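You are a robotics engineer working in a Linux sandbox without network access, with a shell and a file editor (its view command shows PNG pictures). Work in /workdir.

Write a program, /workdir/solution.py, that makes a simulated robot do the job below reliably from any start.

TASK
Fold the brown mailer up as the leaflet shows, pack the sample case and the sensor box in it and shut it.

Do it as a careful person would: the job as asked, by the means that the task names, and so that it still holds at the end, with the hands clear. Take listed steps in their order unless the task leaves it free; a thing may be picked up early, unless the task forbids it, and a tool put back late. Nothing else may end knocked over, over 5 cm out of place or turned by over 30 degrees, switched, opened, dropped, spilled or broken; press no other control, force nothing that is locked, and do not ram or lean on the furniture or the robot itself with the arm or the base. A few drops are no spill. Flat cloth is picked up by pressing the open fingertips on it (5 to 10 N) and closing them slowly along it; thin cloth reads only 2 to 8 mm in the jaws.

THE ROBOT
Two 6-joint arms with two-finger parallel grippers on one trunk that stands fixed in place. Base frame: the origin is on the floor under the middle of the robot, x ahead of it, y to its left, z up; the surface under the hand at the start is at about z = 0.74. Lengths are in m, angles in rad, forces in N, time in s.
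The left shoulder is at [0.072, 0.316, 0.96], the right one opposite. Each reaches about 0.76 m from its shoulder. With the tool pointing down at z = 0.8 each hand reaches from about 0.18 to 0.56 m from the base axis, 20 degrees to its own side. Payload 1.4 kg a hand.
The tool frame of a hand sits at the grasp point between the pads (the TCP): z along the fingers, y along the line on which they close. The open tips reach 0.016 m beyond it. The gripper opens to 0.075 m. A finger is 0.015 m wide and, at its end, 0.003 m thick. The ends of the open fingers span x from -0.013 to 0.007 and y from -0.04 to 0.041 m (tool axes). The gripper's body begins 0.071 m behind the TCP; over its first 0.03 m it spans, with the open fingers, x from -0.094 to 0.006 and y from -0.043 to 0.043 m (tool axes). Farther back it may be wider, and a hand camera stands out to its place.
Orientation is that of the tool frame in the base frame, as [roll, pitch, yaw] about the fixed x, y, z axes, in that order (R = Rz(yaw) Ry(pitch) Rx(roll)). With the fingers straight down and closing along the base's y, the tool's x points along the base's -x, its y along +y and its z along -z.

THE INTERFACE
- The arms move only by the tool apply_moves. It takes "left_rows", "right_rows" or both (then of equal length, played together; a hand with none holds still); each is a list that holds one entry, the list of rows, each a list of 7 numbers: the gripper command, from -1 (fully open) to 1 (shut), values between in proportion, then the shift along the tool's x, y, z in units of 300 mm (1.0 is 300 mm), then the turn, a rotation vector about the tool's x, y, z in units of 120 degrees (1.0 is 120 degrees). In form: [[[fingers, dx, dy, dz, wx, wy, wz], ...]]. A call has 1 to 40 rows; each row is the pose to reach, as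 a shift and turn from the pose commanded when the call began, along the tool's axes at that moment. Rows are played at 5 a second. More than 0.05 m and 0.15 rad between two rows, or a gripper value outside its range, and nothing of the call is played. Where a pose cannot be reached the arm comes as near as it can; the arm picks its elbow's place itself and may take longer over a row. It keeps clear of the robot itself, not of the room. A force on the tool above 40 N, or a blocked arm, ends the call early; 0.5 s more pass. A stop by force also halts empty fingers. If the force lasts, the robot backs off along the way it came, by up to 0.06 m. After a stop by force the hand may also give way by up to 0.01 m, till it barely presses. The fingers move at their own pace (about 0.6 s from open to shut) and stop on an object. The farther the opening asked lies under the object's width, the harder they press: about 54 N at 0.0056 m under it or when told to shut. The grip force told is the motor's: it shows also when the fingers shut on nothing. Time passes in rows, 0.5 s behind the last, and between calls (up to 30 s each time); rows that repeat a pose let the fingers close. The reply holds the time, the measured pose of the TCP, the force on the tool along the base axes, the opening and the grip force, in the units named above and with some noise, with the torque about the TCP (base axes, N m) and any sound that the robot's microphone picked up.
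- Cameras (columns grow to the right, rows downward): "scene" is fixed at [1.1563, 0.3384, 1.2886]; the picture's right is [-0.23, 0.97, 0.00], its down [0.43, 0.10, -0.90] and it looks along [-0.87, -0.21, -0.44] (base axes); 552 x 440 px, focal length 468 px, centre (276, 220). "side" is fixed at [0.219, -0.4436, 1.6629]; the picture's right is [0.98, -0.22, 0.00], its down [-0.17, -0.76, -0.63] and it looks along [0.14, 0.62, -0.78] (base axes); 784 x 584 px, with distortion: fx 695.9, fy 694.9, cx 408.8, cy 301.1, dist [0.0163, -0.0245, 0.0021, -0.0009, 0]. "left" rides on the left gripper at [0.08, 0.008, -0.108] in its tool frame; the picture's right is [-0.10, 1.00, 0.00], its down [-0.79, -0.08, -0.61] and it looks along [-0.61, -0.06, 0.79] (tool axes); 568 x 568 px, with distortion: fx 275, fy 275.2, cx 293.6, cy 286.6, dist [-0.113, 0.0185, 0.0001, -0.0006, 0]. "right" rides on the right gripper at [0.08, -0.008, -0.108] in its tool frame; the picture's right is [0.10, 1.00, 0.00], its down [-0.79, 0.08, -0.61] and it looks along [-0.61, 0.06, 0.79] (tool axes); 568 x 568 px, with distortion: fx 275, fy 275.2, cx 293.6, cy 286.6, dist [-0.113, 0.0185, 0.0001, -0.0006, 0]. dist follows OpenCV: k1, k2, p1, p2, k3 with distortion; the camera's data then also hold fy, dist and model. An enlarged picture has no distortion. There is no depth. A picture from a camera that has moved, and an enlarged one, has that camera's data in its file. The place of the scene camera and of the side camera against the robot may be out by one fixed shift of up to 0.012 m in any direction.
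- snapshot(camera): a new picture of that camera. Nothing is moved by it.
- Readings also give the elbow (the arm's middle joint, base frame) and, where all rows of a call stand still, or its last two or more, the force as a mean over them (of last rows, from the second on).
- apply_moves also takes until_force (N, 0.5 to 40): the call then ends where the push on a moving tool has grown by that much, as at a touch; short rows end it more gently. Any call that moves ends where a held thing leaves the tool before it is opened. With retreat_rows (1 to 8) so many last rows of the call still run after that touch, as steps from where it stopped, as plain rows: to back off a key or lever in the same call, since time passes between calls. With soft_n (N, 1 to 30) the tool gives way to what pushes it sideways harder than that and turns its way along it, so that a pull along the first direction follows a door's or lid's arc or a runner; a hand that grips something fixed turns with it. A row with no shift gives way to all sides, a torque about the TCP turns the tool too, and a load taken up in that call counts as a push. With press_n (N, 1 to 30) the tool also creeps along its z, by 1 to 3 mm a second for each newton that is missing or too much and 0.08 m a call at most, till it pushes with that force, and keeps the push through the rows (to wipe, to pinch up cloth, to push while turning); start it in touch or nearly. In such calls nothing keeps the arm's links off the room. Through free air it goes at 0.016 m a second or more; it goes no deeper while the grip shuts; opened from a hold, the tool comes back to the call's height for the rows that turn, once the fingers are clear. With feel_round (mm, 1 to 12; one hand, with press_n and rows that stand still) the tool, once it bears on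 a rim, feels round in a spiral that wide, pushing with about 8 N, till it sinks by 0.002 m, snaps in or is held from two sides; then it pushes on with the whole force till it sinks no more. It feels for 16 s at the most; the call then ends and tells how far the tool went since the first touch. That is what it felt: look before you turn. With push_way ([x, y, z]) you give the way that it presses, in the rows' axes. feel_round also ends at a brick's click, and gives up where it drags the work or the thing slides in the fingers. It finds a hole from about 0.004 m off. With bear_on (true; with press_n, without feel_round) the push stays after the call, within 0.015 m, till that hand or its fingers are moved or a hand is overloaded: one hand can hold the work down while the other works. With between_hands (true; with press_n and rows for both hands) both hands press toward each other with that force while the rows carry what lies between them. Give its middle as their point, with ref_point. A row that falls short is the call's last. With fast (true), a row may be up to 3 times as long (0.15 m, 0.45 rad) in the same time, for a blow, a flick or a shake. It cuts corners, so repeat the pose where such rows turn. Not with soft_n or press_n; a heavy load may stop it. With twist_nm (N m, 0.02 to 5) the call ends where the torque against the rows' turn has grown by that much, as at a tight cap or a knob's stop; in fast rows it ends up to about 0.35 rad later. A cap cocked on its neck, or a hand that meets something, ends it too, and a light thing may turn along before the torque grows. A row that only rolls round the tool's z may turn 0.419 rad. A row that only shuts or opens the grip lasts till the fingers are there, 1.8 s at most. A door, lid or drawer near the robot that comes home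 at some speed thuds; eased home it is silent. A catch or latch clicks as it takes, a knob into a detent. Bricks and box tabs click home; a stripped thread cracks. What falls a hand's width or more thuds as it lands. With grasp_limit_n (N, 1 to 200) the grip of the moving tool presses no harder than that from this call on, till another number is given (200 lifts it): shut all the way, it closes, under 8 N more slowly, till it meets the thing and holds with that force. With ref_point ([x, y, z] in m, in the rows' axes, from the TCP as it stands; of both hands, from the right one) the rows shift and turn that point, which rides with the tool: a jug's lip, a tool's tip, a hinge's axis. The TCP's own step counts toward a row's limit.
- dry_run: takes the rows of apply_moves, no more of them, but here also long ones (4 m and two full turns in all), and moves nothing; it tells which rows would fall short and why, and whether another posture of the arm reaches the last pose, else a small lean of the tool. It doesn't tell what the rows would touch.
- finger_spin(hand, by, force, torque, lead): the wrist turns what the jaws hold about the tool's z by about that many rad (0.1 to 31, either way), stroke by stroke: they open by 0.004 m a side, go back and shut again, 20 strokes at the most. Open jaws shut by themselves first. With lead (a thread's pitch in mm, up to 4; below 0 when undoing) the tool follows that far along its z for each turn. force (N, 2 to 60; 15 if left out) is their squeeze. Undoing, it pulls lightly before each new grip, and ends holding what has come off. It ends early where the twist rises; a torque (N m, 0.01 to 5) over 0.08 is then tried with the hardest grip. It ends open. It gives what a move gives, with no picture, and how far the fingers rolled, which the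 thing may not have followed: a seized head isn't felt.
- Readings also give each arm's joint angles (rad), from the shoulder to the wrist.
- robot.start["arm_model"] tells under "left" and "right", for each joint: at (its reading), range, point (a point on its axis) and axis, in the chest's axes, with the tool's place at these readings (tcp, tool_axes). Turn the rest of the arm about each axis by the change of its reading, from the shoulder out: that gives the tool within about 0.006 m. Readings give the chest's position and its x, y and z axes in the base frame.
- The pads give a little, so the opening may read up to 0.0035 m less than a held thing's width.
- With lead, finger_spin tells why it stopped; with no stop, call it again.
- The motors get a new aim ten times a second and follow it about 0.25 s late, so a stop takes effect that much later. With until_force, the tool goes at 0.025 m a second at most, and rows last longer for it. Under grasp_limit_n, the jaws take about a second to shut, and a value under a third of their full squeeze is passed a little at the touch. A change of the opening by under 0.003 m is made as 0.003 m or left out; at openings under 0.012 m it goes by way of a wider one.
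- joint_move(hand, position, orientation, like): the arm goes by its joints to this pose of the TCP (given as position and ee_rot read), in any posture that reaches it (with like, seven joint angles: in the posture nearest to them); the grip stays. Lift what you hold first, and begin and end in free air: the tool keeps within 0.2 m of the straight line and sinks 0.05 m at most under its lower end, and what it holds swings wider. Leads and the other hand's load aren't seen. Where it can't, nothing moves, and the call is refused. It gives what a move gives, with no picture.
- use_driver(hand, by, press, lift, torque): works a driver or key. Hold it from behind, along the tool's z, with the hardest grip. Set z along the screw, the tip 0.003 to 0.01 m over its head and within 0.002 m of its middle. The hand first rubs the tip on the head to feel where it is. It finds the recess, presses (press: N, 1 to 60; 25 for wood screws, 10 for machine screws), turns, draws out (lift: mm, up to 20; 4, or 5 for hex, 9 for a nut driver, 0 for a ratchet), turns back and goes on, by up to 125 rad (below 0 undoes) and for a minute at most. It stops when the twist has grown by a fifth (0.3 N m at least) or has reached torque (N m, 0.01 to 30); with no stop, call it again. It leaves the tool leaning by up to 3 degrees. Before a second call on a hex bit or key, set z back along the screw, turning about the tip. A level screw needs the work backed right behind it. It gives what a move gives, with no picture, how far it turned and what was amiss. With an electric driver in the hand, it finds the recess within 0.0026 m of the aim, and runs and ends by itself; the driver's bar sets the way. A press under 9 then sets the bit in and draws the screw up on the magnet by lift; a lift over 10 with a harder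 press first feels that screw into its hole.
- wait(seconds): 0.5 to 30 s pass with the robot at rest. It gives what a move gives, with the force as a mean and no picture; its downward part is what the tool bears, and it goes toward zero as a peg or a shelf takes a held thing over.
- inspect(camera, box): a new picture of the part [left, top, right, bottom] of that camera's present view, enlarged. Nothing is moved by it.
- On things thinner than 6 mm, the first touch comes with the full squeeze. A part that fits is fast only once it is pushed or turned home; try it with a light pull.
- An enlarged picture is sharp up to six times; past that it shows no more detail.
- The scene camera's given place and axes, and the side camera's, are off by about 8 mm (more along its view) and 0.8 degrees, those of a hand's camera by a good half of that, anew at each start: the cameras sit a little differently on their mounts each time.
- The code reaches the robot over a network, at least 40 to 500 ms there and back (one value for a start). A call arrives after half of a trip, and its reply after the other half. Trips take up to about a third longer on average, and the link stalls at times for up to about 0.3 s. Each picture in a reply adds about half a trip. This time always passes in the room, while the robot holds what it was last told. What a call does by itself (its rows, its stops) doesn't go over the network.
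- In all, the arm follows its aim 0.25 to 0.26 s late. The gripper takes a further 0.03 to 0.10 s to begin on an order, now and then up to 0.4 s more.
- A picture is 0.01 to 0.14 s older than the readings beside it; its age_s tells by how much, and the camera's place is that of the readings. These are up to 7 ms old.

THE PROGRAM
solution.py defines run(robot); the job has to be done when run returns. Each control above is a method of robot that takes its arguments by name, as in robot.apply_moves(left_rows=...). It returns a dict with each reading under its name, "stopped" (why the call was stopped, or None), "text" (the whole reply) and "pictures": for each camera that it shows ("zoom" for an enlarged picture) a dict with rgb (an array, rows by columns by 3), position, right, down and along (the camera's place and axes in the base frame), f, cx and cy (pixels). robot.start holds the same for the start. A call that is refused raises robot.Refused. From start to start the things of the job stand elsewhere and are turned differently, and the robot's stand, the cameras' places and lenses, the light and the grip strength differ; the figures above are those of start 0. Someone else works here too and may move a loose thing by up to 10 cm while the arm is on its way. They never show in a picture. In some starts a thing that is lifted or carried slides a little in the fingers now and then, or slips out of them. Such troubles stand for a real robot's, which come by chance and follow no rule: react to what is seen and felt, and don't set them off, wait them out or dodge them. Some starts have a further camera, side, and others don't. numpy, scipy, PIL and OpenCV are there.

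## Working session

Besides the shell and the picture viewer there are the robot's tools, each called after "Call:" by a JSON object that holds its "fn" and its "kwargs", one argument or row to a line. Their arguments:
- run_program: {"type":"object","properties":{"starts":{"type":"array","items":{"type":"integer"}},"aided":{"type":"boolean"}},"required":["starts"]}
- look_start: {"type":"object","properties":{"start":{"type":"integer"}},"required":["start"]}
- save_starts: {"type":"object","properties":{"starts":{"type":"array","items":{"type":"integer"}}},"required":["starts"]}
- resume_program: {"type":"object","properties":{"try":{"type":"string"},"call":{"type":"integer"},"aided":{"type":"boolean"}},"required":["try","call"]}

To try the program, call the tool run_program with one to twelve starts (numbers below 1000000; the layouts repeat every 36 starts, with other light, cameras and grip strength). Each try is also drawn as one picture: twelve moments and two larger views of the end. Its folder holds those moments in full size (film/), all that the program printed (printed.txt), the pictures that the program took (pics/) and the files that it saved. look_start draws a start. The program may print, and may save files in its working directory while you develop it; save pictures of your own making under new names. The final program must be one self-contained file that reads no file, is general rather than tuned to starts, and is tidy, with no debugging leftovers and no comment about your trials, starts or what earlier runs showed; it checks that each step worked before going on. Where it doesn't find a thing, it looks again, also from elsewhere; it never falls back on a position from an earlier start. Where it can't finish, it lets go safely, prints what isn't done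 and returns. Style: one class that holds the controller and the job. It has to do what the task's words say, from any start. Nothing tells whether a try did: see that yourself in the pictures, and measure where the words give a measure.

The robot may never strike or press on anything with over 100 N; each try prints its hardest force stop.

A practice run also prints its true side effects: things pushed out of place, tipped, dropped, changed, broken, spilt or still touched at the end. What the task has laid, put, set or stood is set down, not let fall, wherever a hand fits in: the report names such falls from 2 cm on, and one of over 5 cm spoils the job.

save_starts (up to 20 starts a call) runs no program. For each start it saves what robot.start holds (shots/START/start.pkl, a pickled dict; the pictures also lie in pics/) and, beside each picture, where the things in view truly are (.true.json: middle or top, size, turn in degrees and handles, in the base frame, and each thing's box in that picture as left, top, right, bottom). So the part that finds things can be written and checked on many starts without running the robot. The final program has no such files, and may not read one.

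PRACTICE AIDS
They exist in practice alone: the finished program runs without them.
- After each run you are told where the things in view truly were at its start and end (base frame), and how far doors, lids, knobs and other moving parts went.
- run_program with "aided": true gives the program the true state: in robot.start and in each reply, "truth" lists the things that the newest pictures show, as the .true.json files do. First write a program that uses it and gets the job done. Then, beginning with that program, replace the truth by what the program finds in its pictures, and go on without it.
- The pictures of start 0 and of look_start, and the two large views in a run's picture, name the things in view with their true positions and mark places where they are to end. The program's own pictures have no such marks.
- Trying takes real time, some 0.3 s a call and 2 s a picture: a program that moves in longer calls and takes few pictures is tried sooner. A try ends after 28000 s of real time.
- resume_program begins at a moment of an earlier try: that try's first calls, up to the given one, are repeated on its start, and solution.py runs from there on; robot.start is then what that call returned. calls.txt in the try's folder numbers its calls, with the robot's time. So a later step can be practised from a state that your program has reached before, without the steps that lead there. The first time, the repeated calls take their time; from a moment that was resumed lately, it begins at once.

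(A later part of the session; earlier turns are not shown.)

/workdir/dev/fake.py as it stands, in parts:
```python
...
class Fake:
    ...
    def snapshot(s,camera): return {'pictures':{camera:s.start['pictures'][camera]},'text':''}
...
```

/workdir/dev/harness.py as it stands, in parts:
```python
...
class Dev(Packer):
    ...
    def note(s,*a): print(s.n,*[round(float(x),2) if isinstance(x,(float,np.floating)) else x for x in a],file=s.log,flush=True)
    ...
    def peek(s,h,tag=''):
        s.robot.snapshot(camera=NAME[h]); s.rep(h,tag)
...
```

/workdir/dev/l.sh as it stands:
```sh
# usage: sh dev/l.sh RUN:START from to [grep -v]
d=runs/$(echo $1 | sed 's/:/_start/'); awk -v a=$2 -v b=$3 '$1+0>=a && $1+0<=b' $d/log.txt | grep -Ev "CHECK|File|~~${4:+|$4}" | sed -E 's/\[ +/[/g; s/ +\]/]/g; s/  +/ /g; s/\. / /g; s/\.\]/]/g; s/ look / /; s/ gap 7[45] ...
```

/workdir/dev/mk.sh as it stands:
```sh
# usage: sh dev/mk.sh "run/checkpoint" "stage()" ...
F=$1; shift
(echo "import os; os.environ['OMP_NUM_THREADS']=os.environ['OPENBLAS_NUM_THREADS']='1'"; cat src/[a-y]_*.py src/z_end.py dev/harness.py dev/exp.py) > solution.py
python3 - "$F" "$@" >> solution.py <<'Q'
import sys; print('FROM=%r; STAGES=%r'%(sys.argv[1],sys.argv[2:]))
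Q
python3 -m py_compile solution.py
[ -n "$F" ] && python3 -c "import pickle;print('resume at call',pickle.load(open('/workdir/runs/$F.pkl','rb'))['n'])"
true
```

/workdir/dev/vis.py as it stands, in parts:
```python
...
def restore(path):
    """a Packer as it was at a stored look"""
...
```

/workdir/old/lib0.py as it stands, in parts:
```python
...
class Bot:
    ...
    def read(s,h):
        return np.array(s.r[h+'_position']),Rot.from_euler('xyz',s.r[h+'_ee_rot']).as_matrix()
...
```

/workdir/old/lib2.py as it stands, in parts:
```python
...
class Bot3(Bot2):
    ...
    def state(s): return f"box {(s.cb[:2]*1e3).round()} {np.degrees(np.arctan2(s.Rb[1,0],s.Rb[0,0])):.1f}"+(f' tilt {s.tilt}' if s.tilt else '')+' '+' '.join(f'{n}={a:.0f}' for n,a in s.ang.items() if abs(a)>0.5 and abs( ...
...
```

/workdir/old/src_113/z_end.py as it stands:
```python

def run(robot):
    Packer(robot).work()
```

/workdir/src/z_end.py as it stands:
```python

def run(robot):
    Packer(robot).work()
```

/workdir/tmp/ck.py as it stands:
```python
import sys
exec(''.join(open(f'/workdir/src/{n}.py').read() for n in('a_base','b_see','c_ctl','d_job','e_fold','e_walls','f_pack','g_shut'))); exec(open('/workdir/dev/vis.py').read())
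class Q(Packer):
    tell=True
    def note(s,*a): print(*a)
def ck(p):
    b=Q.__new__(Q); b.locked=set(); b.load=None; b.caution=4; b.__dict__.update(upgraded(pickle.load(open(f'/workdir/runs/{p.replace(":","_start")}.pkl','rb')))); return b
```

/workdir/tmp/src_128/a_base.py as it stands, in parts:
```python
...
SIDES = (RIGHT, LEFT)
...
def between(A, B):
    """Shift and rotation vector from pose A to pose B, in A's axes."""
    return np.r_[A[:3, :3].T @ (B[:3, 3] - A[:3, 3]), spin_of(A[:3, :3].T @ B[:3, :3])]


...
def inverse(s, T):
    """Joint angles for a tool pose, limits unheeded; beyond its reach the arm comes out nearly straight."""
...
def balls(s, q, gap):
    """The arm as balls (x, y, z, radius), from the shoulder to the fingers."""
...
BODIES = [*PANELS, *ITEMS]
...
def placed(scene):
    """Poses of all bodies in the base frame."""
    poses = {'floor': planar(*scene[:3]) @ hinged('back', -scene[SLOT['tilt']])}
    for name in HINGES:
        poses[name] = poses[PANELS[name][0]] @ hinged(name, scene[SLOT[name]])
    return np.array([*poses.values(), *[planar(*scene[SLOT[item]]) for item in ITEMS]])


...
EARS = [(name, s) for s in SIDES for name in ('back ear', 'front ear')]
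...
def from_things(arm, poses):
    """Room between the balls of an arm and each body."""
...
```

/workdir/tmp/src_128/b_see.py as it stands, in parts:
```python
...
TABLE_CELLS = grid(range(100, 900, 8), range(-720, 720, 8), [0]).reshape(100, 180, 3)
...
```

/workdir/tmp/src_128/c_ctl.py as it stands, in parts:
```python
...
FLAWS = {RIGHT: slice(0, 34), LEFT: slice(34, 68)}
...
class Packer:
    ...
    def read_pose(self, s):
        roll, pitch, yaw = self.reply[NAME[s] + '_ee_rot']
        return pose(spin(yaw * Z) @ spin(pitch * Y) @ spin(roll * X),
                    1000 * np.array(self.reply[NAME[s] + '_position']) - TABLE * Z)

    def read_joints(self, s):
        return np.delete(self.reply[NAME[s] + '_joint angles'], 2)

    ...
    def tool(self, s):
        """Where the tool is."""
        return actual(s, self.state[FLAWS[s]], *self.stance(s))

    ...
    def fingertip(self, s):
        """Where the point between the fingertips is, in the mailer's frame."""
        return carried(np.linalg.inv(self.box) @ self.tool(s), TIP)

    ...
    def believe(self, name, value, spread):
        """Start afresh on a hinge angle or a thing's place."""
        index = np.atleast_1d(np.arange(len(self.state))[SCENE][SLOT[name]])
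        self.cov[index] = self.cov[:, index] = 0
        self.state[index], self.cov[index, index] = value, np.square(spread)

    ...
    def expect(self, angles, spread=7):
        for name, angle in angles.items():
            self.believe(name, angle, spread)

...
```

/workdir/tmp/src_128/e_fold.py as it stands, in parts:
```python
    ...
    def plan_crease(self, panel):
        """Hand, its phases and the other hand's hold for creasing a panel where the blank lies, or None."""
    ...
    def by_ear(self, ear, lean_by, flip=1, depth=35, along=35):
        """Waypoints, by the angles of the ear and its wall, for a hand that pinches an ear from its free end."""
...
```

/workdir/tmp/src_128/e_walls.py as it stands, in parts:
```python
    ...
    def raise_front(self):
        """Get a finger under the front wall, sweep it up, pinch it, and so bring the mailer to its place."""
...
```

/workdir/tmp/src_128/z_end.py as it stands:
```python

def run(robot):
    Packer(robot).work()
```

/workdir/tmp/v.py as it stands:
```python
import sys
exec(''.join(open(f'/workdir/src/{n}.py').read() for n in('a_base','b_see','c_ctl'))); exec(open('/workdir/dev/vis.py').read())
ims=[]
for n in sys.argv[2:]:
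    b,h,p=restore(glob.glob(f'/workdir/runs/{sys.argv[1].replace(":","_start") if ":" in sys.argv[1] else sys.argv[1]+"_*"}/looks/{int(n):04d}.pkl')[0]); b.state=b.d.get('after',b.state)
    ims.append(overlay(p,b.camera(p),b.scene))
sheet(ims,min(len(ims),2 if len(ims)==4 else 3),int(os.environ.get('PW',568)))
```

Call:
{"fn": "resume_program", "kwargs": {
  "try": "128_start125",
  "call": 184,
  "aided": true
}}

```text
start 125: the program ran to its end; ended at 414 s after 15 calls; force stops 0; side effects: mailer is still touched; mailer front is still touched; picture: runs/129_start125/film.png
truly, at the start (base frame, m): brown mailer middle [0.388, 0.045, 0.741], turned -79.0 degrees; sample case middle [0.531, 0.441, 0.749], turned 135.0 degrees; brown mailer inside top [0.392, 0.046, 0.743], turned -79.0 degrees; sensor box middle [0.612, -0.17, 0.75], turned -129.0 degrees; brown mailer left wall top middle [0.355, 0.219, 0.741], turned to 0.0 degrees (shut 90.0, open 0.0); brown mailer left inner wall middle [0.348, 0.253, 0.741], turned to 0.0 degrees (shut 90.0, open 0.0); brown mailer left outer wall middle [0.362, 0.183, 0.741], turned to 0.0 degrees (shut 90.0, open 0.0); brown mailer left front ear middle [0.267, 0.159, 0.741], turned to -0.0 degrees (shut 90.0, open 0.0); brown mailer left back ear middle [0.459, 0.196, 0.741], turned to 0.0 degrees (shut 90.0, open 0.0); brown mailer front wall middle [0.292, 0.026, 0.741], turned to 0.0 degrees (shut 90.0, open 0.0); brown mailer back wall middle [0.486, 0.064, 0.741], turned to -0.0 degrees (shut 90.0, open 0.0); brown mailer left lid wing middle [0.559, 0.202, 0.741], turned to 0.0 degrees (shut 90.0, open 0.0); brown mailer lid middle [0.581, 0.082, 0.741], turned to -0.0 degrees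 (shut 90.0, open 0.0); brown mailer right inner wall middle [0.429, -0.163, 0.741], turned to 0.0 degrees (shut 90.0, open 0.0); brown mailer right outer wall middle [0.415, -0.093, 0.741], turned to 0.0 degrees (shut 90.0, open 0.0); brown mailer right front ear middle [0.318, -0.106, 0.741], turned to -0.0 degrees (shut 90.0, open 0.0)
truly, at the end (base frame, m): brown mailer middle [0.419, 0.001, 0.741], turned -85.0 degrees; sample case middle [0.531, 0.441, 0.749], turned 135.0 degrees; brown mailer inside top [0.423, 0.001, 0.743], turned -85.0 degrees; sensor box middle [0.455, -0.387, 0.75], turned -121.0 degrees; brown mailer right front ear middle [0.372, -0.12, 0.782], turned to 66.9 degrees (shut 90.0, open 0.0); brown mailer front wall middle [0.337, -0.006, 0.77], turned to 62.1 degrees (shut 90.0, open 0.0); brown mailer left outer wall middle [0.408, 0.131, 0.765], turned to 46.3 degrees (shut 90.0, open 0.0); brown mailer left front ear middle [0.352, 0.113, 0.782], turned to 66.3 degrees (shut 90.0, open 0.0); brown mailer left wall top middle [0.406, 0.156, 0.791], turned to 4.4 degrees (shut 90.0, open 0.0); brown mailer back wall middle [0.516, 0.009, 0.752], turned to 19.4 degrees (shut 90.0, open 0.0); brown mailer right outer wall middle [0.43, -0.129, 0.765], turned to 46.9 degrees (shut 90.0, open 0.0); brown mailer left back ear middle [0.496, 0.127, 0.777], turned to 61.1 degrees (shut 90.0, open 0.0); brown mailer right wall top middle [0.432, -0.153, 0.792], turned to 5.6 degrees (shut 90.0, open 0.0); brown mailer left inner wall middle [0.404, 0.173, 0.822], turned to 10.9 degrees (shut 90.0, open 0.0); brown mailer right inner wall middle [0.433, -0.17, 0.823], turned to 10.3 degrees (shut 90.0, open 0.0); brown mailer right back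 ear middle [0.515, -0.11, 0.777], turned to 62.7 degrees (shut 90.0, open 0.0)
truly, parts that move: brown mailer left wall top turns from 90 (shut) to 0 (open) degrees: 0 at the start, 0 to 17.3 on the way, 4.4 at the end; brown mailer left inner wall turns from 90 (shut) to 0 (open) degrees: 0 at the start, 0 to 28.1 on the way, 10.9 at the end; brown mailer left outer wall turns from 90 (shut) to 0 (open) degrees: 0 at the start, 0 to 110.7 on the way, 46.3 at the end; brown mailer left front ear turns from 90 (shut) to 0 (open) degrees: -0 at the start, -0 to 130.9 on the way, 66.3 at the end; brown mailer left back ear turns from 90 (shut) to 0 (open) degrees: 0 at the start, 0 to 122.3 on the way, 61.1 at the end; brown mailer front wall turns from 90 (shut) to 0 (open) degrees: 0 at the start, 0 to 62.1 on the way, 62.1 at the end; brown mailer back wall turns from 90 (shut) to 0 (open) degrees: -0 at the start, -0.2 to 60.1 on the way, 19.4 at the end; brown mailer left lid wing turns from 90 (shut) to 0 (open) degrees: 0 at the start, 0 to 0 on the way, 0 at the end
acker.play(s,rows,options)
         ~~~~~~~~~~~^^^^^^^^^^^^^^^^
  File "solution.py", line 863, in play
    raise RuntimeError('a hand met something: ' + str(stopped))
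RuntimeError: a hand met something: stopped in row 15 (right hand): the arm was blocked; the commanded pose is now the measured one
```

```bash
cd /workdir && cat > dev/exp.py <<'E'
def _probe(s):
    go=s.go
    def slow(h,*way,**k):
        if len(way)==5 and k.get('step')==4:
            for w in way:
                go(h,w,**dict(k,hold=2)); s.peek(h,'probe'); s.note(s.reply['right_force'],s.reply['right_moment'],s.reply['left_force'],np.degrees(inverse(h,s.sent[h])-s.read_joints(h)),between(s.read_pose(h),s.sent[h])[:3],between(s.read_pose(-h),s.sent[-h])[:3])
            s.robot.snapshot(camera='scene'); s.robot.snapshot(camera='left')
        else: go(h,*way,**k)
    s.go=slow
    s.raise_front()
Dev.probe=_probe
E
sh dev/mk.sh "128_start125/crease184" "ease_off(1)" "ease_off(-1)" "probe()"
```

```text
resume at call 184
```

Call:
{"fn": "resume_program", "kwargs": {
  "try": "128_start125",
  "call": 184,
  "aided": true
}}

```text
start 125: the program ran to its end; ended at 431 s after 39 calls; force stops 0; side effects: mailer front is still touched; picture: runs/130_start125/film.png
truly, at the start (base frame, m): brown mailer middle [0.388, 0.045, 0.741], turned -79.0 degrees; sample case middle [0.531, 0.441, 0.749], turned 135.0 degrees; brown mailer inside top [0.392, 0.046, 0.743], turned -79.0 degrees; sensor box middle [0.612, -0.17, 0.75], turned -129.0 degrees; brown mailer left wall top middle [0.355, 0.219, 0.741], turned to 0.0 degrees (shut 90.0, open 0.0); brown mailer left inner wall middle [0.348, 0.253, 0.741], turned to 0.0 degrees (shut 90.0, open 0.0); brown mailer left outer wall middle [0.362, 0.183, 0.741], turned to 0.0 degrees (shut 90.0, open 0.0); brown mailer left front ear middle [0.267, 0.159, 0.741], turned to -0.0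 degrees (shut 90.0, open 0.0); brown mailer left back ear middle [0.459, 0.196, 0.741], turned to 0.0 degrees (shut 90.0, open 0.0); brown mailer front wall middle [0.292, 0.026, 0.741], turned to 0.0 degrees (shut 90.0, open 0.0); brown mailer back wall middle [0.486, 0.064, 0.741], turned to -0.0 degrees (shut 90.0, open 0.0); brown mailer left lid wing middle [0.559, 0.202, 0.741], turned to 0.0 degrees (shut 90.0, open 0.0); brown mailer lid middle [0.581, 0.082, 0.741], turned to -0.0 degrees (shut 90.0, open 0.0); brown mailer right inner wall middle [0.429, -0.163, 0.741], turned to 0.0 degrees (shut 90.0, open 0.0); brown mailer right outer wall middle [0.415, -0.093, 0.741], turned to 0.0 degrees (shut 90.0, open 0.0); brown mailer right front ear middle [0.318, -0.106, 0.741], turned to -0.0 degrees (shut 90.0, open 0.0)
truly, at the end (base frame, m): brown mailer middle [0.383, -0.01, 0.741], turned -90.0 degrees; sample case middle [0.531, 0.441, 0.749], turned 135.0 degrees; brown mailer inside top [0.387, -0.01, 0.743], turned -90.0 degrees; sensor box middle [0.455, -0.387, 0.75], turned -121.0 degrees; brown mailer right front ear middle [0.348, -0.116, 0.772], turned to 88.4 degrees (shut 90.0, open 0.0); brown mailer front wall middle [0.317, -0.01, 0.774], turned to 92.0 degrees (shut 90.0, open 0.0); brown mailer right outer wall middle [0.384, -0.141, 0.765], turned to 45.4 degrees (shut 90.0, open 0.0); brown mailer left front ear middle [0.347, 0.096, 0.772], turned to 88.4 degrees (shut 90.0, open 0.0); brown mailer left back ear middle [0.469, 0.11, 0.777], turned to 61.1 degrees (shut 90.0, open 0.0); brown mailer right wall top middle [0.384, -0.166, 0.791], turned to 5.6 degrees (shut 90.0, open 0.0); brown mailer left outer wall middle [0.382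, 0.121, 0.765], turned to 45.8 degrees (shut 90.0, open 0.0); brown mailer left wall top middle [0.382, 0.146, 0.791], turned to 4.4 degrees (shut 90.0, open 0.0); brown mailer left inner wall middle [0.381, 0.164, 0.821], turned to 10.9 degrees (shut 90.0, open 0.0); brown mailer right inner wall middle [0.384, -0.183, 0.821], turned to 10.3 degrees (shut 90.0, open 0.0); brown mailer back wall middle [0.48, -0.009, 0.752], turned to 19.5 degrees (shut 90.0, open 0.0); brown mailer right back ear middle [0.471, -0.128, 0.777], turned to 62.7 degrees (shut 90.0, open 0.0)
truly, parts that move: brown mailer left wall top turns from 90 (shut) to 0 (open) degrees: 0 at the start, 0 to 4.5 on the way, 4.4 at the end; brown mailer left inner wall turns from 90 (shut) to 0 (open) degrees: 0 at the start, 0 to 11 on the way, 10.9 at the end; brown mailer left outer wall turns from 90 (shut) to 0 (open) degrees: 0 at the start, 0 to 53.5 on the way, 45.8 at the end; brown mailer left front ear turns from 90 (shut) to 0 (open) degrees: -0 at the start, -0 to 88.4 on the way, 88.4 at the end; brown mailer left back ear turns from 90 (shut) to 0 (open) degrees: 0 at the start, 0 to 61.4 on the way, 61.1 at the end; brown mailer front wall turns from 90 (shut) to 0 (open) degrees: 0 at the start, 0 to 92 on the way, 92 at the end; brown mailer back wall turns from 90 (shut) to 0 (open) degrees: -0 at the start, -0 to 19.5 on the way, 19.5 at the end; brown mailer left lid wing turns from 90 (shut) to 0 (open) degrees: 0 at the start, 0 to 0 on the way, 0 at the end

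  File "solution.py", line 2293, in save
    pickle.dump(d,open(f'{name}.pkl','wb')); s.note('CHECKPOINT',name,'t',s.reply['clock'],'real %.0f'%(time.time()-T0),'cpu %.0f'%time.process_time())
    ~~~~~~~~~~~^^^^^^^^^^^^^^^^^^^^^^^^^^^^
AttributeError: Can't get local object '_probe.<locals>.slow'
```

```bash
cd /workdir && W=220 sh dev/l.sh 130:125 190 240; ls runs/130_start125/pics
```

```text
192 r 0.82 d[-0 0.3 -0] box[412.4 1.8 -88.7] e[1.4 0.8 0.3] ro=53(0.7) li=7!11(-)
196 swept r err [3.9 -11.8 -3.6] front:30 li:11
198 swept r err [3.3 -3.4 0.4] box[413 2 -88] front:58 lo:52 li:11
200 probe r err [-0.8 2.9 3.7] gap 60.4 front:65 ro:48 lo:48 li:11
200 [-3.4, -1.4, 4.4] [-0.14, 0.25, 0.19] [0.1, -0.3, 27.6] [-0.4 0.6 -0.1 -6.2 3.6 -0] [-7.2 -23.2 2.5] [41.1 77.9 51]
202 probe r err [1.1 7.2 2.5] gap 45.6 box[415 1 -87] front:64 ro:48 lo:47 li:11
202 [1.0, 1.9, 0.3] [-0.17, 0.22, 0.21] [0.8, 0.1, 28.4] [0 -0.7 -0 -5.4 3.3 0.1] [-12.4 -23.9 -2.3] [42.3 78.4 50.7]
204 probe r err [2.7 9.5 2.8] gap 30.0 box[417 1 -86] front:64 ro:47 lo:47 li:11
204 [1.6, 3.1, -1.7] [-0.15, 0.16, 0.2] [0.4, 0.6, 26.8] [0.2 -1.4 -0.1 -5 3.1 0.5] [-15.4 -24.2 -4.9] [43.4 78.8 50.2]
206 probe r err [1.3 9.3 3.9] gap 15.3 front:63 ro:47 lo:46 li:11
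206 [2.3, 2.9, -4.5] [-0.14, 0.07, 0.12] [-0.2, 0.4, 28.4] [-0.1 -1.4 -0 -4.8 2.2 -0.1] [-15.7 -23.4 -4.4] [44 79.2 50.2]
208 probe r err [2.9 11.1 3.8] gap 2.5 front:62 ro:47 lo:46 li:11
208 [0.4, 1.8, -0.4] [-0.1, -0.07, 0.55] [0.0, 0.1, 27.6] [-0.1 -1 -0.3 -4.2 2.1 2.4] [-13.9 -20.1 -2.2] [44.3 79.2 50.1]
211 pinch r err [2.9 11.1 3.8] gap 2.5 front:62 ro:47 lo:46 li:11
213 up r err [-3.6 9.8 3.3] gap 2.4 front:90 rfe:86 ro:45 lfe:86 lo:46 li:11
218 hauled r err [-2 16 5.6] gap 2.4 box[400 -6 -89] front:92 rfe:88 ro:45 lfe:88 lo:46 li:11
223 hauled r err [0.1 -4.2 3] gap 2.7 box[383 -10 -90] front:92 rfe:88 ro:45 lfe:88 lo:46 li:11
223 Traceback (most recent call last):
221_left.json
221_left.png
230_right.json
230_right.png
234_right.json
234_right.png
236_right.json
236_right.png
238_right.json
238_right.png
240_right.json
240_right.png
242_right.json
242_right.png
244_right.json
244_right.png
246_right.json
246_right.png
247_scene.json
247_scene.png
248_left.json
248_left.png
249_right.json
249_right.png
251_right.json
251_right.png
256_right.json
256_right.png
261_right.json
261_right.png
```

```bash
cd /workdir && : > dev/exp.py; W=210 sh dev/l.sh 128:116 478 500; W=170 sh dev/l.sh 128:116 44 260 "^[0-9]+ (ease|lift|bend)" | cut -c1-150
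```

```text
478 24 r err [1.9 -1.2 -3.6] gap 9.3 rfe:90 ro:90 rr:81 ri:99 lfe:92 lbe:98 lo:36
478 [-4.6, 3.6, 24.8] 18.2 22.43
485 seat r err [-0.7 -6.9 -0.9] gap 63.7 rfe:90 ro:90 rr:94 ri:86 lfe:94 lbe:100 lo:36
485 [-3.6, -0.2, 29.5]
488 r 0.86 d[0.1 -0.6 0.1] box[370.7 -9.4 -91] e[1.7 0.6 0] rfe=90(-) ro=91(-) rr=90!93(0.9) ri=90(-) lfe=90!94(0.8) lbe=94!101(0.4) lo=43!36(-) li=21!12(-)
492 seat r err [2.4 -9.2 -0.3] gap 63.4 rr:94 ri:86 lfe:95 lbe:101 lo:36
492 [-6.5, -3.5, 33.6]
495 == latch -1
497 l 0.70 d[-2 -0.9 -0.1] box[372.1 -11.3 -90.8] e[3.1 -1.3 0.2] rr=94(0.7) ri=86(0.8) lo=22(0.5) li=39!12(0.6)
499 > stopped in row 5 (left hand): the force on the tool passed its limit at 40 N (the readings are from after the stop); the commanded pose is now the measured one
499 STOP of 5 l last [-4.3 34.9 132.9 -1.2 49.2 10.4] read [-5.9 32.4 132.6 2.9 47.4 9.2] off [0.9 6.4 13.9]
499 MISHAP a hand met something: stopped in row 5 (left hand): the force on the tool passed its limit at 40 N (the readings are from after the stop); the commanded pose is now the measured one ['f', 'fold_tray'
44 l 0.00 d[0.3 -0.4 2.3] box[533 201.4 96.6] e[-2 -1.6 -0.4] sampl[398.3 559.2 270.4](0.9)e[1.3 6.2 -0.6]
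47 r 0.85 d[-3.3 -0.7 2.5] box[532.9 202.8 96.7] e[-2.1 -0.2 -0.3] senso[703 -141.3 38.2](1.0)e[-1 -1.3 -0.8]
51 raked r err [-1.7 -0.9 -0.8] gap 0.0
54 r 0.35 d[0.2 0.3 0.2] box[532.9 202.8 96.7] e[-2.1 -0.2 -0.3] senso[610.4 -168.8 38](1.0)e[2.4 -0.8 -1]
56 r 0.87 d[2.2 2.6 0.2] box[533.6 202.1 96.8] e[-1.4 -0.9 -0.2] senso[608.8 -167.1 38.3](1.0)e[0.8 0.9 -0.7]
58 grasp r err [-0.3 0.5 0.4] gap 48.0
59 park [460 -375 30]
64 r 0.78 d[-0.2 0.6 1.3] box[533.7 202 96.9] e[-1.3 -1 -0.1] senso[458.4 -373.1 30.4](1.0)e[1.4 0.9 -0.6]
65 == crease_blank
65 haul ('back ear', -1) 1 85 13 29
65 == crease ('back ear', -1)
68 l 0.89 d[0.5 2.2 -0.5] box[534.3 201.8 96.8] e[-0.7 -1.2 -0.2]
73 r 0.91 d[2.5 0.3 0.1] box[534.9 199.5 96.8] e[-0.1 -3.5 -0.2]
78 pried r err [-2.5 4.5 -3.1] lbe:44
79 set r err [-1.5 -5.9 2.9] lbe:18
80 swept r err [-2.6 -1.6 0.6] lbe:130
82 r 0.87 d[-1.4 0.3 -0.2] box[535.1 200.5 96.8] e[0.1 -2.5 -0.2] lbe=68(0.7)
87 r 0.89 d[0.5 -1.3 0.4] box[534.3 199.8 96.7] e[-0.7 -3.2 -0.3]
89 pinch r err [2.5 1.6 -0.2] gap 2.2 lbe:74
91 hauled r err [-0.3 0.9 1.1] gap 2.2 box[472 61 163] lbe:85
95 r 0.92 d[1.9 3.4 -0.5] box[472.5 60 162.8] e[1.5 -1 -0.2]
95 haul ('front ear', 1) -1 105 18 18
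95 == crease ('front ear', 1)
98 r 0.99 d[-1.7 -0.3 -0.4] box[471.1 60.4 162.8] e[0.1 -0.6 -0.2] lbe=70!67(1.0)
103 l 0.88 d[-1.4 2 -0] box[470.9 62.8 163] e[-0.1 1.8 -0] lbe=70!67(-)
109 l 0.85 d[6.3 -1.2 0.1] box[475.3 58.7 162.4] e[4.3 -2.3 -0.6] lbe=70!67(-)
110 set l err [7 -0.6 -4.3] lbe:67
111 swept l err [4.1 -0.1 -2.5] lbe:67
113 l 0.96 d[-0.6 0.3 -0.6] box[474.9 59.7 162.6] e[3.9 -1.3 -0.4] lbe=70!67(-)
115 l 0.91 d[-4.6 0.6 0.1] box[471.4 61.9 162.8] e[0.4 0.9 -0.2] lbe=70!67(-)
121 l 0.92 d[4.6 -0.6 -0.1] box[473.8 58.7 162.1] e[2.8 -2.3 -0.9] lbe=70!67(-)
122 set l err [4.8 -0.6 -3.1] lbe:67
123 swept l err [2.9 0.8 -2.2] lbe:67
125 l 0.96 d[-0.9 0.2 -0.3] box[473.5 59.7 162.4] e[1.5 -1.3 -0.6] lbe=70!67(-)
127 l 0.91 d[-3.1 0.2 0] box[471.5 61.5 162.7] e[-0.5 0.5 -0.3] lbe=70!67(-)
133 l 0.86 d[2.3 0.4 -0.1] box[473.2 61 162.5] e[1.2 -1 -0.5] lbe=70!67(-)
134 set l err [9 1.3 -6.1] lbe:67
135 swept l err [3.6 0.4 -3.2] lbe:67
137 l 0.97 d[0.3 0.1 -0.2] box[473.5 61.3 162.6] e[1.5 -0.7 -0.4] lbe=70!67(-)
139 l 0.93 d[-2.1 -0.3 -0] box[471.8 61.8 162.7] e[-0.2 -0.2 -0.3] lbe=70!67(-)
145 l 0.93 d[1.6 0.1 -0.1] box[472.8 61.1 162.5] e[0.8 -0.9 -0.5] lbe=70!67(-)
146 set l err [5.8 -1.5 -3.8] lbe:67
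147 swept l err [3.1 0.1 -1.5] lbe:67
149 l 0.96 d[0.5 -0.2 -0.1] box[473.1 60.9 162.5] e[1.1 -1.1 -0.5] rfe=3(1.0) lbe=70!67(-)
149 MISHAP the front ear does not stay up ['f', 'crease_blank', 'place_blank', 'f', 'crease']
171 l 0.97 d[0.1 -0 -0.1] box[472.7 59.5 162.6] e[0.7 -2.5 -0.4] lbe=67(1.0)
171 r 0.94 d[0.2 1.7 0.2] box[473.1 60.9 162.8] e[1.1 -1.1 -0.2] front=3(1.0)
171 r 0.96 d[-0.4 -0.9 0.1] box[473 60.7 162.7] e[1 -1.3 -0.3] rw=3(0.9) lbe=64(1.0)
171 == crease_blank
171 haul ('front ear', 1) -1 105 18 18
171 == crease ('front ear', 1)
174 r 0.92 d[-1.6 -0.1 0.2] box[472.5 60.8 162.7] e[0.5 -1.2 -0.3] lbe=72!67(0.8)
179 l 0.87 d[-1.6 1.1 0] box[471.5 62.3 162.8] e[-0.5 0.3 -0.2] lbe=72!67(-)
185 l 0.81 d[0.7 -0.4 -0] box[471.8 61.6 162.7] e[-0.2 -0.4 -0.3] lbe=72!67(-)
186 set l err [3.4 0.9 -4.4] lbe:67
187 swept l err [3.6 0 -3] lbe:67
189 l 0.99 d[1.1 0 -0] box[472.5 61.3 162.6] e[0.5 -0.7 -0.4] lbe=72!67(-)
191 l 0.88 d[-2 1.1 0] box[471.4 63.3 162.8] e[-0.6 1.3 -0.2] lbe=72!67(-)
197 l 0.89 d[5.4 0.1 -0] box[475.5 61 162.3] e[3.5 -1 -0.7] lbe=72!67(-)
198 set l err [7.3 1.4 -3.3] lbe:67
199 swept l err [0.2 1.7 -1.1] lbe:67
201 l 0.99 d[-0.5 -0.1 -0] box[475.3 61.2 162.5] e[3.3 -0.8 -0.5] lbe=72!67(-)
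203 l 0.92 d[-4.3 -0.6 0.1] box[471.8 62.5 162.8] e[-0.2 0.5 -0.2] lbe=72!67(-)
209 l 0.87 d[2.4 0.3 -0.1] box[473.4 61.8 162.5] e[1.4 -0.2 -0.5] lbe=72!67(-)
210 set l err [5.6 1.3 -4.5] lbe:67
211 swept l err [3.6 1 -2.5] lbe:67
213 l 0.98 d[0.1 0.1 -0] box[473.7 62 162.6] e[1.7 -0 -0.4] lbe=72!67(-)
215 l 0.92 d[-1.7 -0.9 0] box[471.9 61.7 162.6] e[-0.1 -0.3 -0.4] lbe=72!67(-)
221 l 0.94 d[1.7 0.5 -0] box[473.2 61.5 162.5] e[1.2 -0.5 -0.5] ri=3(0.9) lbe=72!67(-)
222 set l err [7.1 -1.7 -3.2] lbe:67
223 swept l err [3.7 0.9 -3.1] lbe:67
225 l 0.98 d[0.3 -0.1 0] box[473.5 61.3 162.5] e[1.5 -0.7 -0.5] lbe=72!67(-)
225 MISHAP the front ear does not stay up ['f', 'crease_blank', 'place_blank', 'f', 'crease']
247 l 0.97 d[-0.5 -0.2 -0] box[471.5 60.1 162.7] e[-0.5 -1.9 -0.3] ro=3(-) lbe=67(1.0)
247 r 0.95 d[1 1.6 0.1] box[472.6 61.1 162.8] e[0.6 -0.9 -0.2]
247 r 0.98 d[-0.4 -0.5 0.2] box[472.5 60.9 162.8] e[0.5 -1.1 -0.2] rr=-3(-) lbe=64(1.0) sampl[397.2 558.1 270.6](0.7)e[0.2 5.1 -0.4]
247 == crease_blank
247 haul ('front ear', 1) -1 105 18 18
247 == crease ('front ear', 1)
250 r 0.94 d[-0.4 0.2 0] box[472.4 61 162.8] e[0.4 -1 -0.2] rr=-3!-0(-) lbe=72!67(0.9)
255 l 0.91 d[-1.6 1.7 0] box[471.5 63.1 162.8] e[-0.5 1.1 -0.2] rr=-3!-0(-) lbe=72!67(-)
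```

```bash
cd /workdir && grep -E "^[0-9]+ (ease|lift|bend|pried) " runs/128_start116/log.txt | awk '$1>95 && $1<300' | sed -E 's/ +/ /g; s/\[ /[/' | cut -c1-70; python3 - <<'E'
exec(open('tmp/ck.py').read())
b=ck('128:116/mishap149')
s,ph,hold=b.plan_crease(('front ear',1))
T=ph['touch'][-1][0]
print(s,(np.linalg.inv(b.box)@T).round(2),np.degrees(inverse(s,T)),T[:3,3])
E
python3 - <<'E'
import glob,re,collections
n=collections.Counter()
for f in glob.glob('/workdir/runs/12[2-8]_*/log.txt'):
    L=open(f).read().split('\n'); k=None
    for l in L:
        m=re.match(r"\d+ == crease \('(\w+)",l)
        if m: k=m[1]; c=0
        if ' swept ' in l and k: c+=1
        if 'CHECKPOINT crease' in l and k: n[k,c]+=1; k=None
print(sorted(n.items()))
E
```

```text
105 ease l err [11.5 1.9 -1.4] gap 74.9 lbe:67
106 lift l err [11.3 1.6 -6.4] gap 74.9 lbe:67
107 bend l err [-56. 8.2 24.4] gap 74.9 lbe:67
117 ease l err [13.6 2.3 -1.5] gap 74.9 lbe:67
118 lift l err [12.3 1.7 -6.2] gap 74.9 lbe:67
119 bend l err [-70.5 14.5 32.1] gap 74.9 lbe:67
129 ease l err [14.4 2.6 -2. ] gap 74.9 lbe:67
130 lift l err [13.8 3. -6.9] gap 74.9 lbe:67
131 bend l err [-56.1 11.8 16.5] gap 74.9 lbe:67
141 ease l err [13.1 3.7 -1.6] gap 74.9 lbe:67
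142 lift l err [13.3 3.2 -7.1] gap 74.9 lbe:67
143 bend l err [-55.4 12.8 22.6] gap 74.9 lbe:67
181 ease l err [12.7 0.9 -1.3] gap 74.9 lbe:67
182 lift l err [13.5 1.2 -7.3] gap 74.9 lbe:67
183 bend l err [-56.3 8.4 24.1] gap 74.9 lbe:67
193 ease l err [13.2 1.3 -1.6] gap 74.9 lbe:67
194 lift l err [13.9 1.6 -7.6] gap 74.9 lbe:67
195 bend l err [-69.5 13.3 30.6] gap 74.9 lbe:67
205 ease l err [13.8 3.6 -1.8] gap 74.9 lbe:67
206 lift l err [13.3 4.1 -7.2] gap 74.9 lbe:67
207 bend l err [-69.7 14.7 28.7] gap 74.9 lbe:67
217 ease l err [13.1 3.1 -1.1] gap 74.9 lbe:67
218 lift l err [13.5 3. -7. ] gap 74.9 lbe:67
219 bend l err [-57.1 13.4 23. ] gap 74.9 lbe:67
257 ease l err [12.7 -0.2 -0.9] gap 74.9 rr:-0 lbe:67
258 lift l err [12.5 0.3 -6.7] gap 74.9 rr:-0 lbe:67
259 bend l err [-56.1 8.5 23.6] gap 74.9 rr:-0 lbe:67
269 ease l err [13.7 2.6 -0.8] gap 74.9 rr:-0 lbe:67
270 lift l err [14.1 2.1 -6.8] gap 74.9 rr:-0 lbe:67
271 bend l err [-71.1 13.4 32.2] gap 74.9 rr:-0 lbe:67
281 ease l err [1.9 2.4 1.8] gap 74.9 box[474. 60. 162.] rr:-0 ri:-0 l
282 lift l err [-15. 0.3 3.1] gap 74.9 box[485. 51. 160.] rr:0 ri:-0 l
292 ease l err [5.6 1.8 1.3] gap 74.9 rr:0 ri:-0 lbe:66
293 lift l err [1.5 2.4 -3.7] gap 74.9 rr:0 ri:-0 lbe:66
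294 bend l err [1.3 3.4 -2.9] gap 74.9 rfe:23 rr:0 ri:-0 lbe:66
295 pried l err [-20.5 4.8 3. ] gap 74.9 rfe:73 rr:0 ri:-0 lbe:66
-1 [[  0.    -1.    -0.09 131.04]
 [ -1.    -0.    -0.   -92.  ]
 [  0.     0.09  -1.    18.21]
 [  0.     0.     0.     1.  ]] [ 27.39  30.32 122.41  22.34  90.86 -80.13] [375.8  188.02  18.21]
[(('back', 1), 28), (('front', 1), 26), (('front', 2), 1), (('front', 4), 1), (('outer', 1), 29)]
```

```bash
cd /workdir && python3 - <<'E'
exec(open('tmp/ck.py').read())
for n in (103,255,279,290):
    f=[f for f in sorted(glob.glob('runs/128_start116/looks/*.pkl')) if int(f[-8:-4])<=n][-1]
    b,h,p=restore(f); b.trim={s:np.zeros(3) for s in SIDES}
    B=np.linalg.inv(b.box)
    print(f[-8:],[(s,b.fingertip(s).round(),(B@b.tool(s))[:3,[0,2]].T.round(2).tolist()) for s in SIDES], b.state[FLAWS[-1]][28:34].round(3), np.degrees(b.state[FLAWS[-1]][:6]))
E
PW=480 python3 tmp/v.py 128:116 103 109 279
```

```text
0103.pkl [(1, array([6., 4., 4.]), [[0.96, 0.29, 0.02], [0.2, -0.61, -0.77]]), (-1, array([149., -93.,  30.]), [[-0.01, -1.0, 0.0], [-0.06, -0.0, -1.0]])] [ 0.36 -3.69 -3.81  0.    0.    0.  ] [ 0.02  0.73 -0.15 -5.39 -0.23 -0.42]
0255.pkl [(1, array([ 8., -1.,  4.]), [[0.95, 0.3, 0.02], [0.21, -0.61, -0.76]]), (-1, array([151., -92.,  30.]), [[-0.0, -1.0, 0.0], [-0.07, -0.0, -1.0]])] [ 0.8  -3.84 -3.58  0.   -0.    0.  ] [-0.05  0.72 -0.07 -5.45 -0.24 -0.42]
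0279.pkl [(1, array([10.,  1.,  4.]), [[0.95, 0.31, 0.02], [0.22, -0.61, -0.76]]), (-1, array([151., -91.,  33.]), [[-0.01, -1.0, 0.0], [-0.07, -0.0, -1.0]])] [ 0.85 -3.85 -3.56  0.   -0.    0.  ] [-0.06  0.74 -0.11 -5.47 -0.24 -0.41]
0290.pkl [(1, array([13.,  2.,  3.]), [[0.94, 0.33, 0.0], [0.22, -0.6, -0.77]]), (-1, array([150., -89.,  33.]), [[-0.01, -1.0, -0.0], [-0.08, 0.0, -1.0]])] [ 0.86 -3.85 -3.56  0.   -0.    0.  ] [-0.05  0.73 -0.09 -5.48 -0.24 -0.41]
```

View /workdir/tmp/a.png

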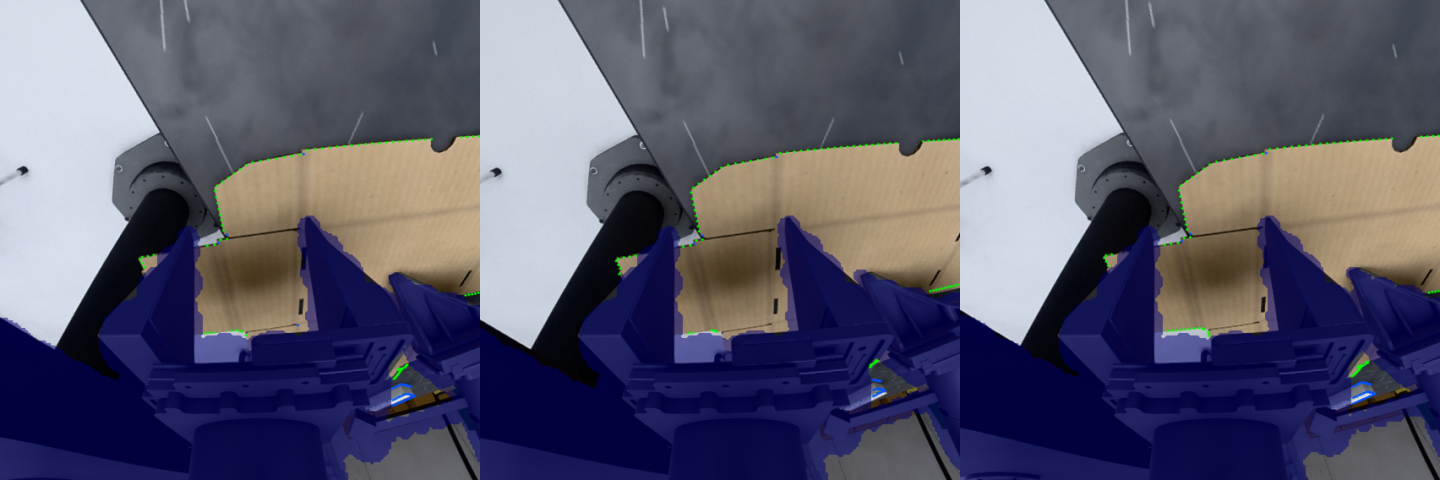

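```bash
cd /workdir && grep -n -A32 "^def table_cell" src/b_see.py; grep -n "TABLE_CELLS =" src/b_see.py; python3 - <<'E'
exec(open('tmp/ck.py').read())
ims=[]
for f in sorted(glob.glob('runs/128_*/survey*.pkl'))+sorted(glob.glob('runs/122_*/survey*.pkl')):
    b=ck(f[5:-4]); x,y,_=TABLE_CELLS.transpose(2,0,1)
    near=[int(x[(b.table>0)&(abs(y-c)<30)].min()) if ((b.table>0)&(abs(y-c)<30)).any() else -1 for c in (-300,-150,0,150,300)]
    print(f[5:18],b.depth,near,b.depth-530)
    ims.append(np.clip(b.table*3+(b.table>0)*60,0,255).astype('u1'))
print(ims[0].shape)
im=np.vstack([np.hstack([np.pad(i,2,constant_values=128) for i in ims[k:k+4]]) for k in range(0,12,4)])
cv2.imwrite('tmp/a.png',cv2.resize(im,None,fx=1200/im.shape[1],fy=1200/im.shape[1]))
E
```

```text
192:def table_cell(points):
193-    return (points[..., 1::-1] - TABLE_CELLS[0, 0, 1::-1]) / 8
194-
195-
196-def table_map(views, blank_pose):
197-    """For each cell, how far it lies inside the free table top; the blank and small things do not count."""
198-    (white, seen), (card, _) = (shade(views, colour, TABLE_CELLS) for colour in ('white', 'card'))
199-    covered = np.zeros(seen.shape, 'u1')
200-    cv2.fillConvexPoly(covered, cv2.convexHull(np.rint(table_cell(carried(blank_pose, OUTLINE))).astype('i4')), 1)
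201-    card = card * (1 - cv2.dilate(covered, np.ones((9, 9), 'u1')))
202-    beyond = cv2.morphologyEx((white + card > 0.4 * seen - 0.01).astype('u1'), cv2.MORPH_CLOSE, np.ones((3, 3), 'u1'))
203-    _, labels, stats, _ = cv2.connectedComponentsWithStats(beyond)
204-    beyond &= stats[labels, cv2.CC_STAT_AREA] > 220
205-    return 8 * cv2.distanceTransform(1 - beyond, cv2.DIST_L2, 5)
206-
207-
208-def marks(thing, scene):
209-    """Points of a thing with the colour they should show (weight above 0) or should not."""
210-    if thing == 'sample case':
211-        rim = np.vstack([grid((-54, 0, 54), (-22, 22), [15]), grid((-54, 0, 54), (-14, 14), [15])])
212-        return [(rim, 'blue', 0.6), (grid((15, 30, 45), (-12, 12), [19]), 'red', 0.4)]
213-    if thing == 'sensor box':
214-        ring = np.vstack([grid((-40, 0, 40), (-48, 48), [0]), grid((-76, 76), (-20, 20), [0])])
215-        return [(grid(range(-44, 45, 22), (-19, -8, 3), [20]), 'white', 0.7),
216-                (grid(range(-44, 45, 22), (13, 19), [20]), 'green', 0.5), (ring, 'white', -0.7)]
217-    if thing == 'blank':
218-        points = grid(range(-270, 271, 36), range(-160, 360, 36), [CARD / 2])
219-        off = np.array([from_things(np.r_[point, 0][None], placed(0 * scene))[:len(PANELS)].min() for point in points])
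220-        return [(points[off <= 0], 'card', 1), (points[(off > 15) & (off < 60)], 'card', -1)]
221-    angles = {name: scene[SLOT[name]] for name in HINGES}
222-    points = []
223-    for name, (_, _, _, outline) in PANELS.items():
224-        corners = cv2.convexHull(np.array(outline, 'f4'))[:, 0]
189:TABLE_CELLS = grid(range(100, 900, 8), range(-720, 720, 8), [0]).reshape(100, 180, 3)
128_start116/ 832.0 [332, 332, 324, 220, 276] 302.0
128_start122/ 752.0 [124, 236, 236, 236, 132] 222.0
128_start123/ 704.0 [188, 188, 188, 188, 188] 174.0
128_start124/ 664.0 [132, 132, 132, 140, 132] 134.0
128_start125/ 752.0 [100, 100, 108, 244, 100] 222.0
128_start126/ 664.0 [140, 132, 140, 132, 132] 134.0
128_start127/ 704.0 [188, 188, 188, 188, 188] 174.0
128_start128/ 648.0 [148, 148, 140, 148, 140] 118.0
128_start129/ 680.0 [180, 180, 164, 188, 188] 150.0
128_start130/ 768.0 [236, 244, 236, 236, 236] 238.0
128_start131/ 704.0 [116, 180, 124, 132, 164] 174.0
128_start132/ 648.0 [100, 100, 108, 132, 132] 118.0
122_start111/ 712.0 [188, 180, 188, 188, 180] 182.0
122_start56/s 656.0 [140, 148, 140, 156, 148] 126.0
122_start57/s 680.0 [180, 180, 164, 188, 188] 150.0
122_start62/s 656.0 [148, 148, 148, 148, 140] 126.0
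122_start64/s 672.0 [140, 148, 148, 156, 164] 142.0
122_start65/s 704.0 [188, 188, 188, 180, 172] 174.0
122_start67/s 760.0 [236, 236, 236, 236, 236] 230.0
122_start69/s 712.0 [188, 188, 188, 188, 188] 182.0
122_start71/s 656.0 [148, 148, 140, 148, 148] 126.0
122_start73/s 704.0 [124, 188, 180, 132, 188] 174.0
122_start80/s 832.0 [332, 332, 324, 220, 276] 302.0
122_start97/s 704.0 [108, 180, 180, 156, 180] 174.0
(100, 180)
```

```bash
cd /workdir && cat dev/ed.py; grep -hE "^[0-9]+ ease " runs/12[2-8]_*/log.txt | sed -E 's/\[ +/[/' | awk '{gsub(/\[/,"",$5); v=$5; if(v<0)v=-v; printf "%d\n",v}' | sort -n | uniq -c | tr '\n' ';'; python3 - <<'E'
exec(open('tmp/ck.py').read())
b=ck('128:126/mishap224'); 
b.believe('mailer',(378,227,-90),1); b.expect({('outer',-1):51,('inner',-1):11,('ridge',-1):4,('outer',1):51})
W=[BODIES.index((n,s)) for n in('outer','ridge','inner') for s in SIDES]
P=placed(b.scene)
for ear in EARS[:2]:
  for flip in SIDES:
    for lb in (0,15,-15,30,-30):
        p=b.by_ear(ear,lb,flip)
        print(ear,flip,lb,[round(from_things(balls(1,inverse(1,T),g),P)[W].min()) for T,g in (p(75,gap=56,back=45),p(75,gap=56),p(85),p(65),p(105),p(85,gap=56),p(105,gap=56),p(90,gap=30))])
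E
```

```text
def sub(p,*pairs):
    t=open(p).read()
    for a,b in zip(pairs[::2],pairs[1::2]):
        assert t.count(a)==1,(p,a,t.count(a)); t=t.replace(a,b)
    open(p,'w').write(t)
def cut(p,a,b,new):
    t=open(p).read(); i=t.index(a); j=t.index(b,i) if b else len(t); open(p,'w').write(t[:i]+new+t[j:])
A,B,C,D,E,W,F,G=('/workdir/src/'+n+'.py' for n in('a_base','b_see','c_ctl','d_job','e_fold','e_walls','f_pack','g_shut'))
     71 0;     48 1;     16 2;      9 3;      5 4;      3 5;      1 6;      3 7;      2 8;      3 9;      3 11;      2 12;      6 13;      1 14;('back ear', 1) 1 0 [1, 1, 16, -3, -8, 1, -11, -3]
('back ear', 1) 1 15 [-1, -3, -7, 16, -8, -3, -8, -8]
('back ear', 1) 1 -15 [-4, -13, 19, -14, -1, 5, -7, 22]
('back ear', 1) 1 30 [7, -6, -12, -11, -15, -8, -15, -10]
('back ear', 1) 1 -30 [-13, -13, 13, -13, 30, 0, 14, 19]
('back ear', 1) -1 0 [-11, -13, 9, -15, 4, -4, -6, 18]
('back ear', 1) -1 15 [-1, -13, 19, -12, -7, 5, -13, 8]
('back ear', 1) -1 -15 [-15, -15, -2, -19, 27, -13, 12, 4]
('back ear', 1) -1 30 [1, -9, -4, -8, -13, -9, -7, -13]
('back ear', 1) -1 -30 [-14, -15, -14, -25, 6, -14, -6, -13]
('front ear', 1) 1 0 [-6, -13, 12, -13, -1, -1, -12, 10]
('front ear', 1) 1 15 [-14, -15, -15, -16, -14, -15, -14, -14]
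('front ear', 1) 1 -15 [0, -13, 21, -11, 27, 6, 8, 23]
('front ear', 1) 1 30 [-24, -26, -25, -30, -29, -25, -29, -26]
('front ear', 1) 1 -30 [14, -11, 29, -7, 37, 10, 25, 26]
('front ear', 1) -1 0 [7, 7, 25, 4, 35, 14, 24, 25]
('front ear', 1) -1 15 [-3, -10, 19, -10, 17, 5, 17, 21]
('front ear', 1) -1 -15 [27, 20, 32, 24, 40, 21, 26, 26]
('front ear', 1) -1 30 [-9, -12, -5, -13, -15, -11, -15, -8]
('front ear', 1) -1 -30 [37, 23, 32, 25, 40, 21, 26, 26]
```

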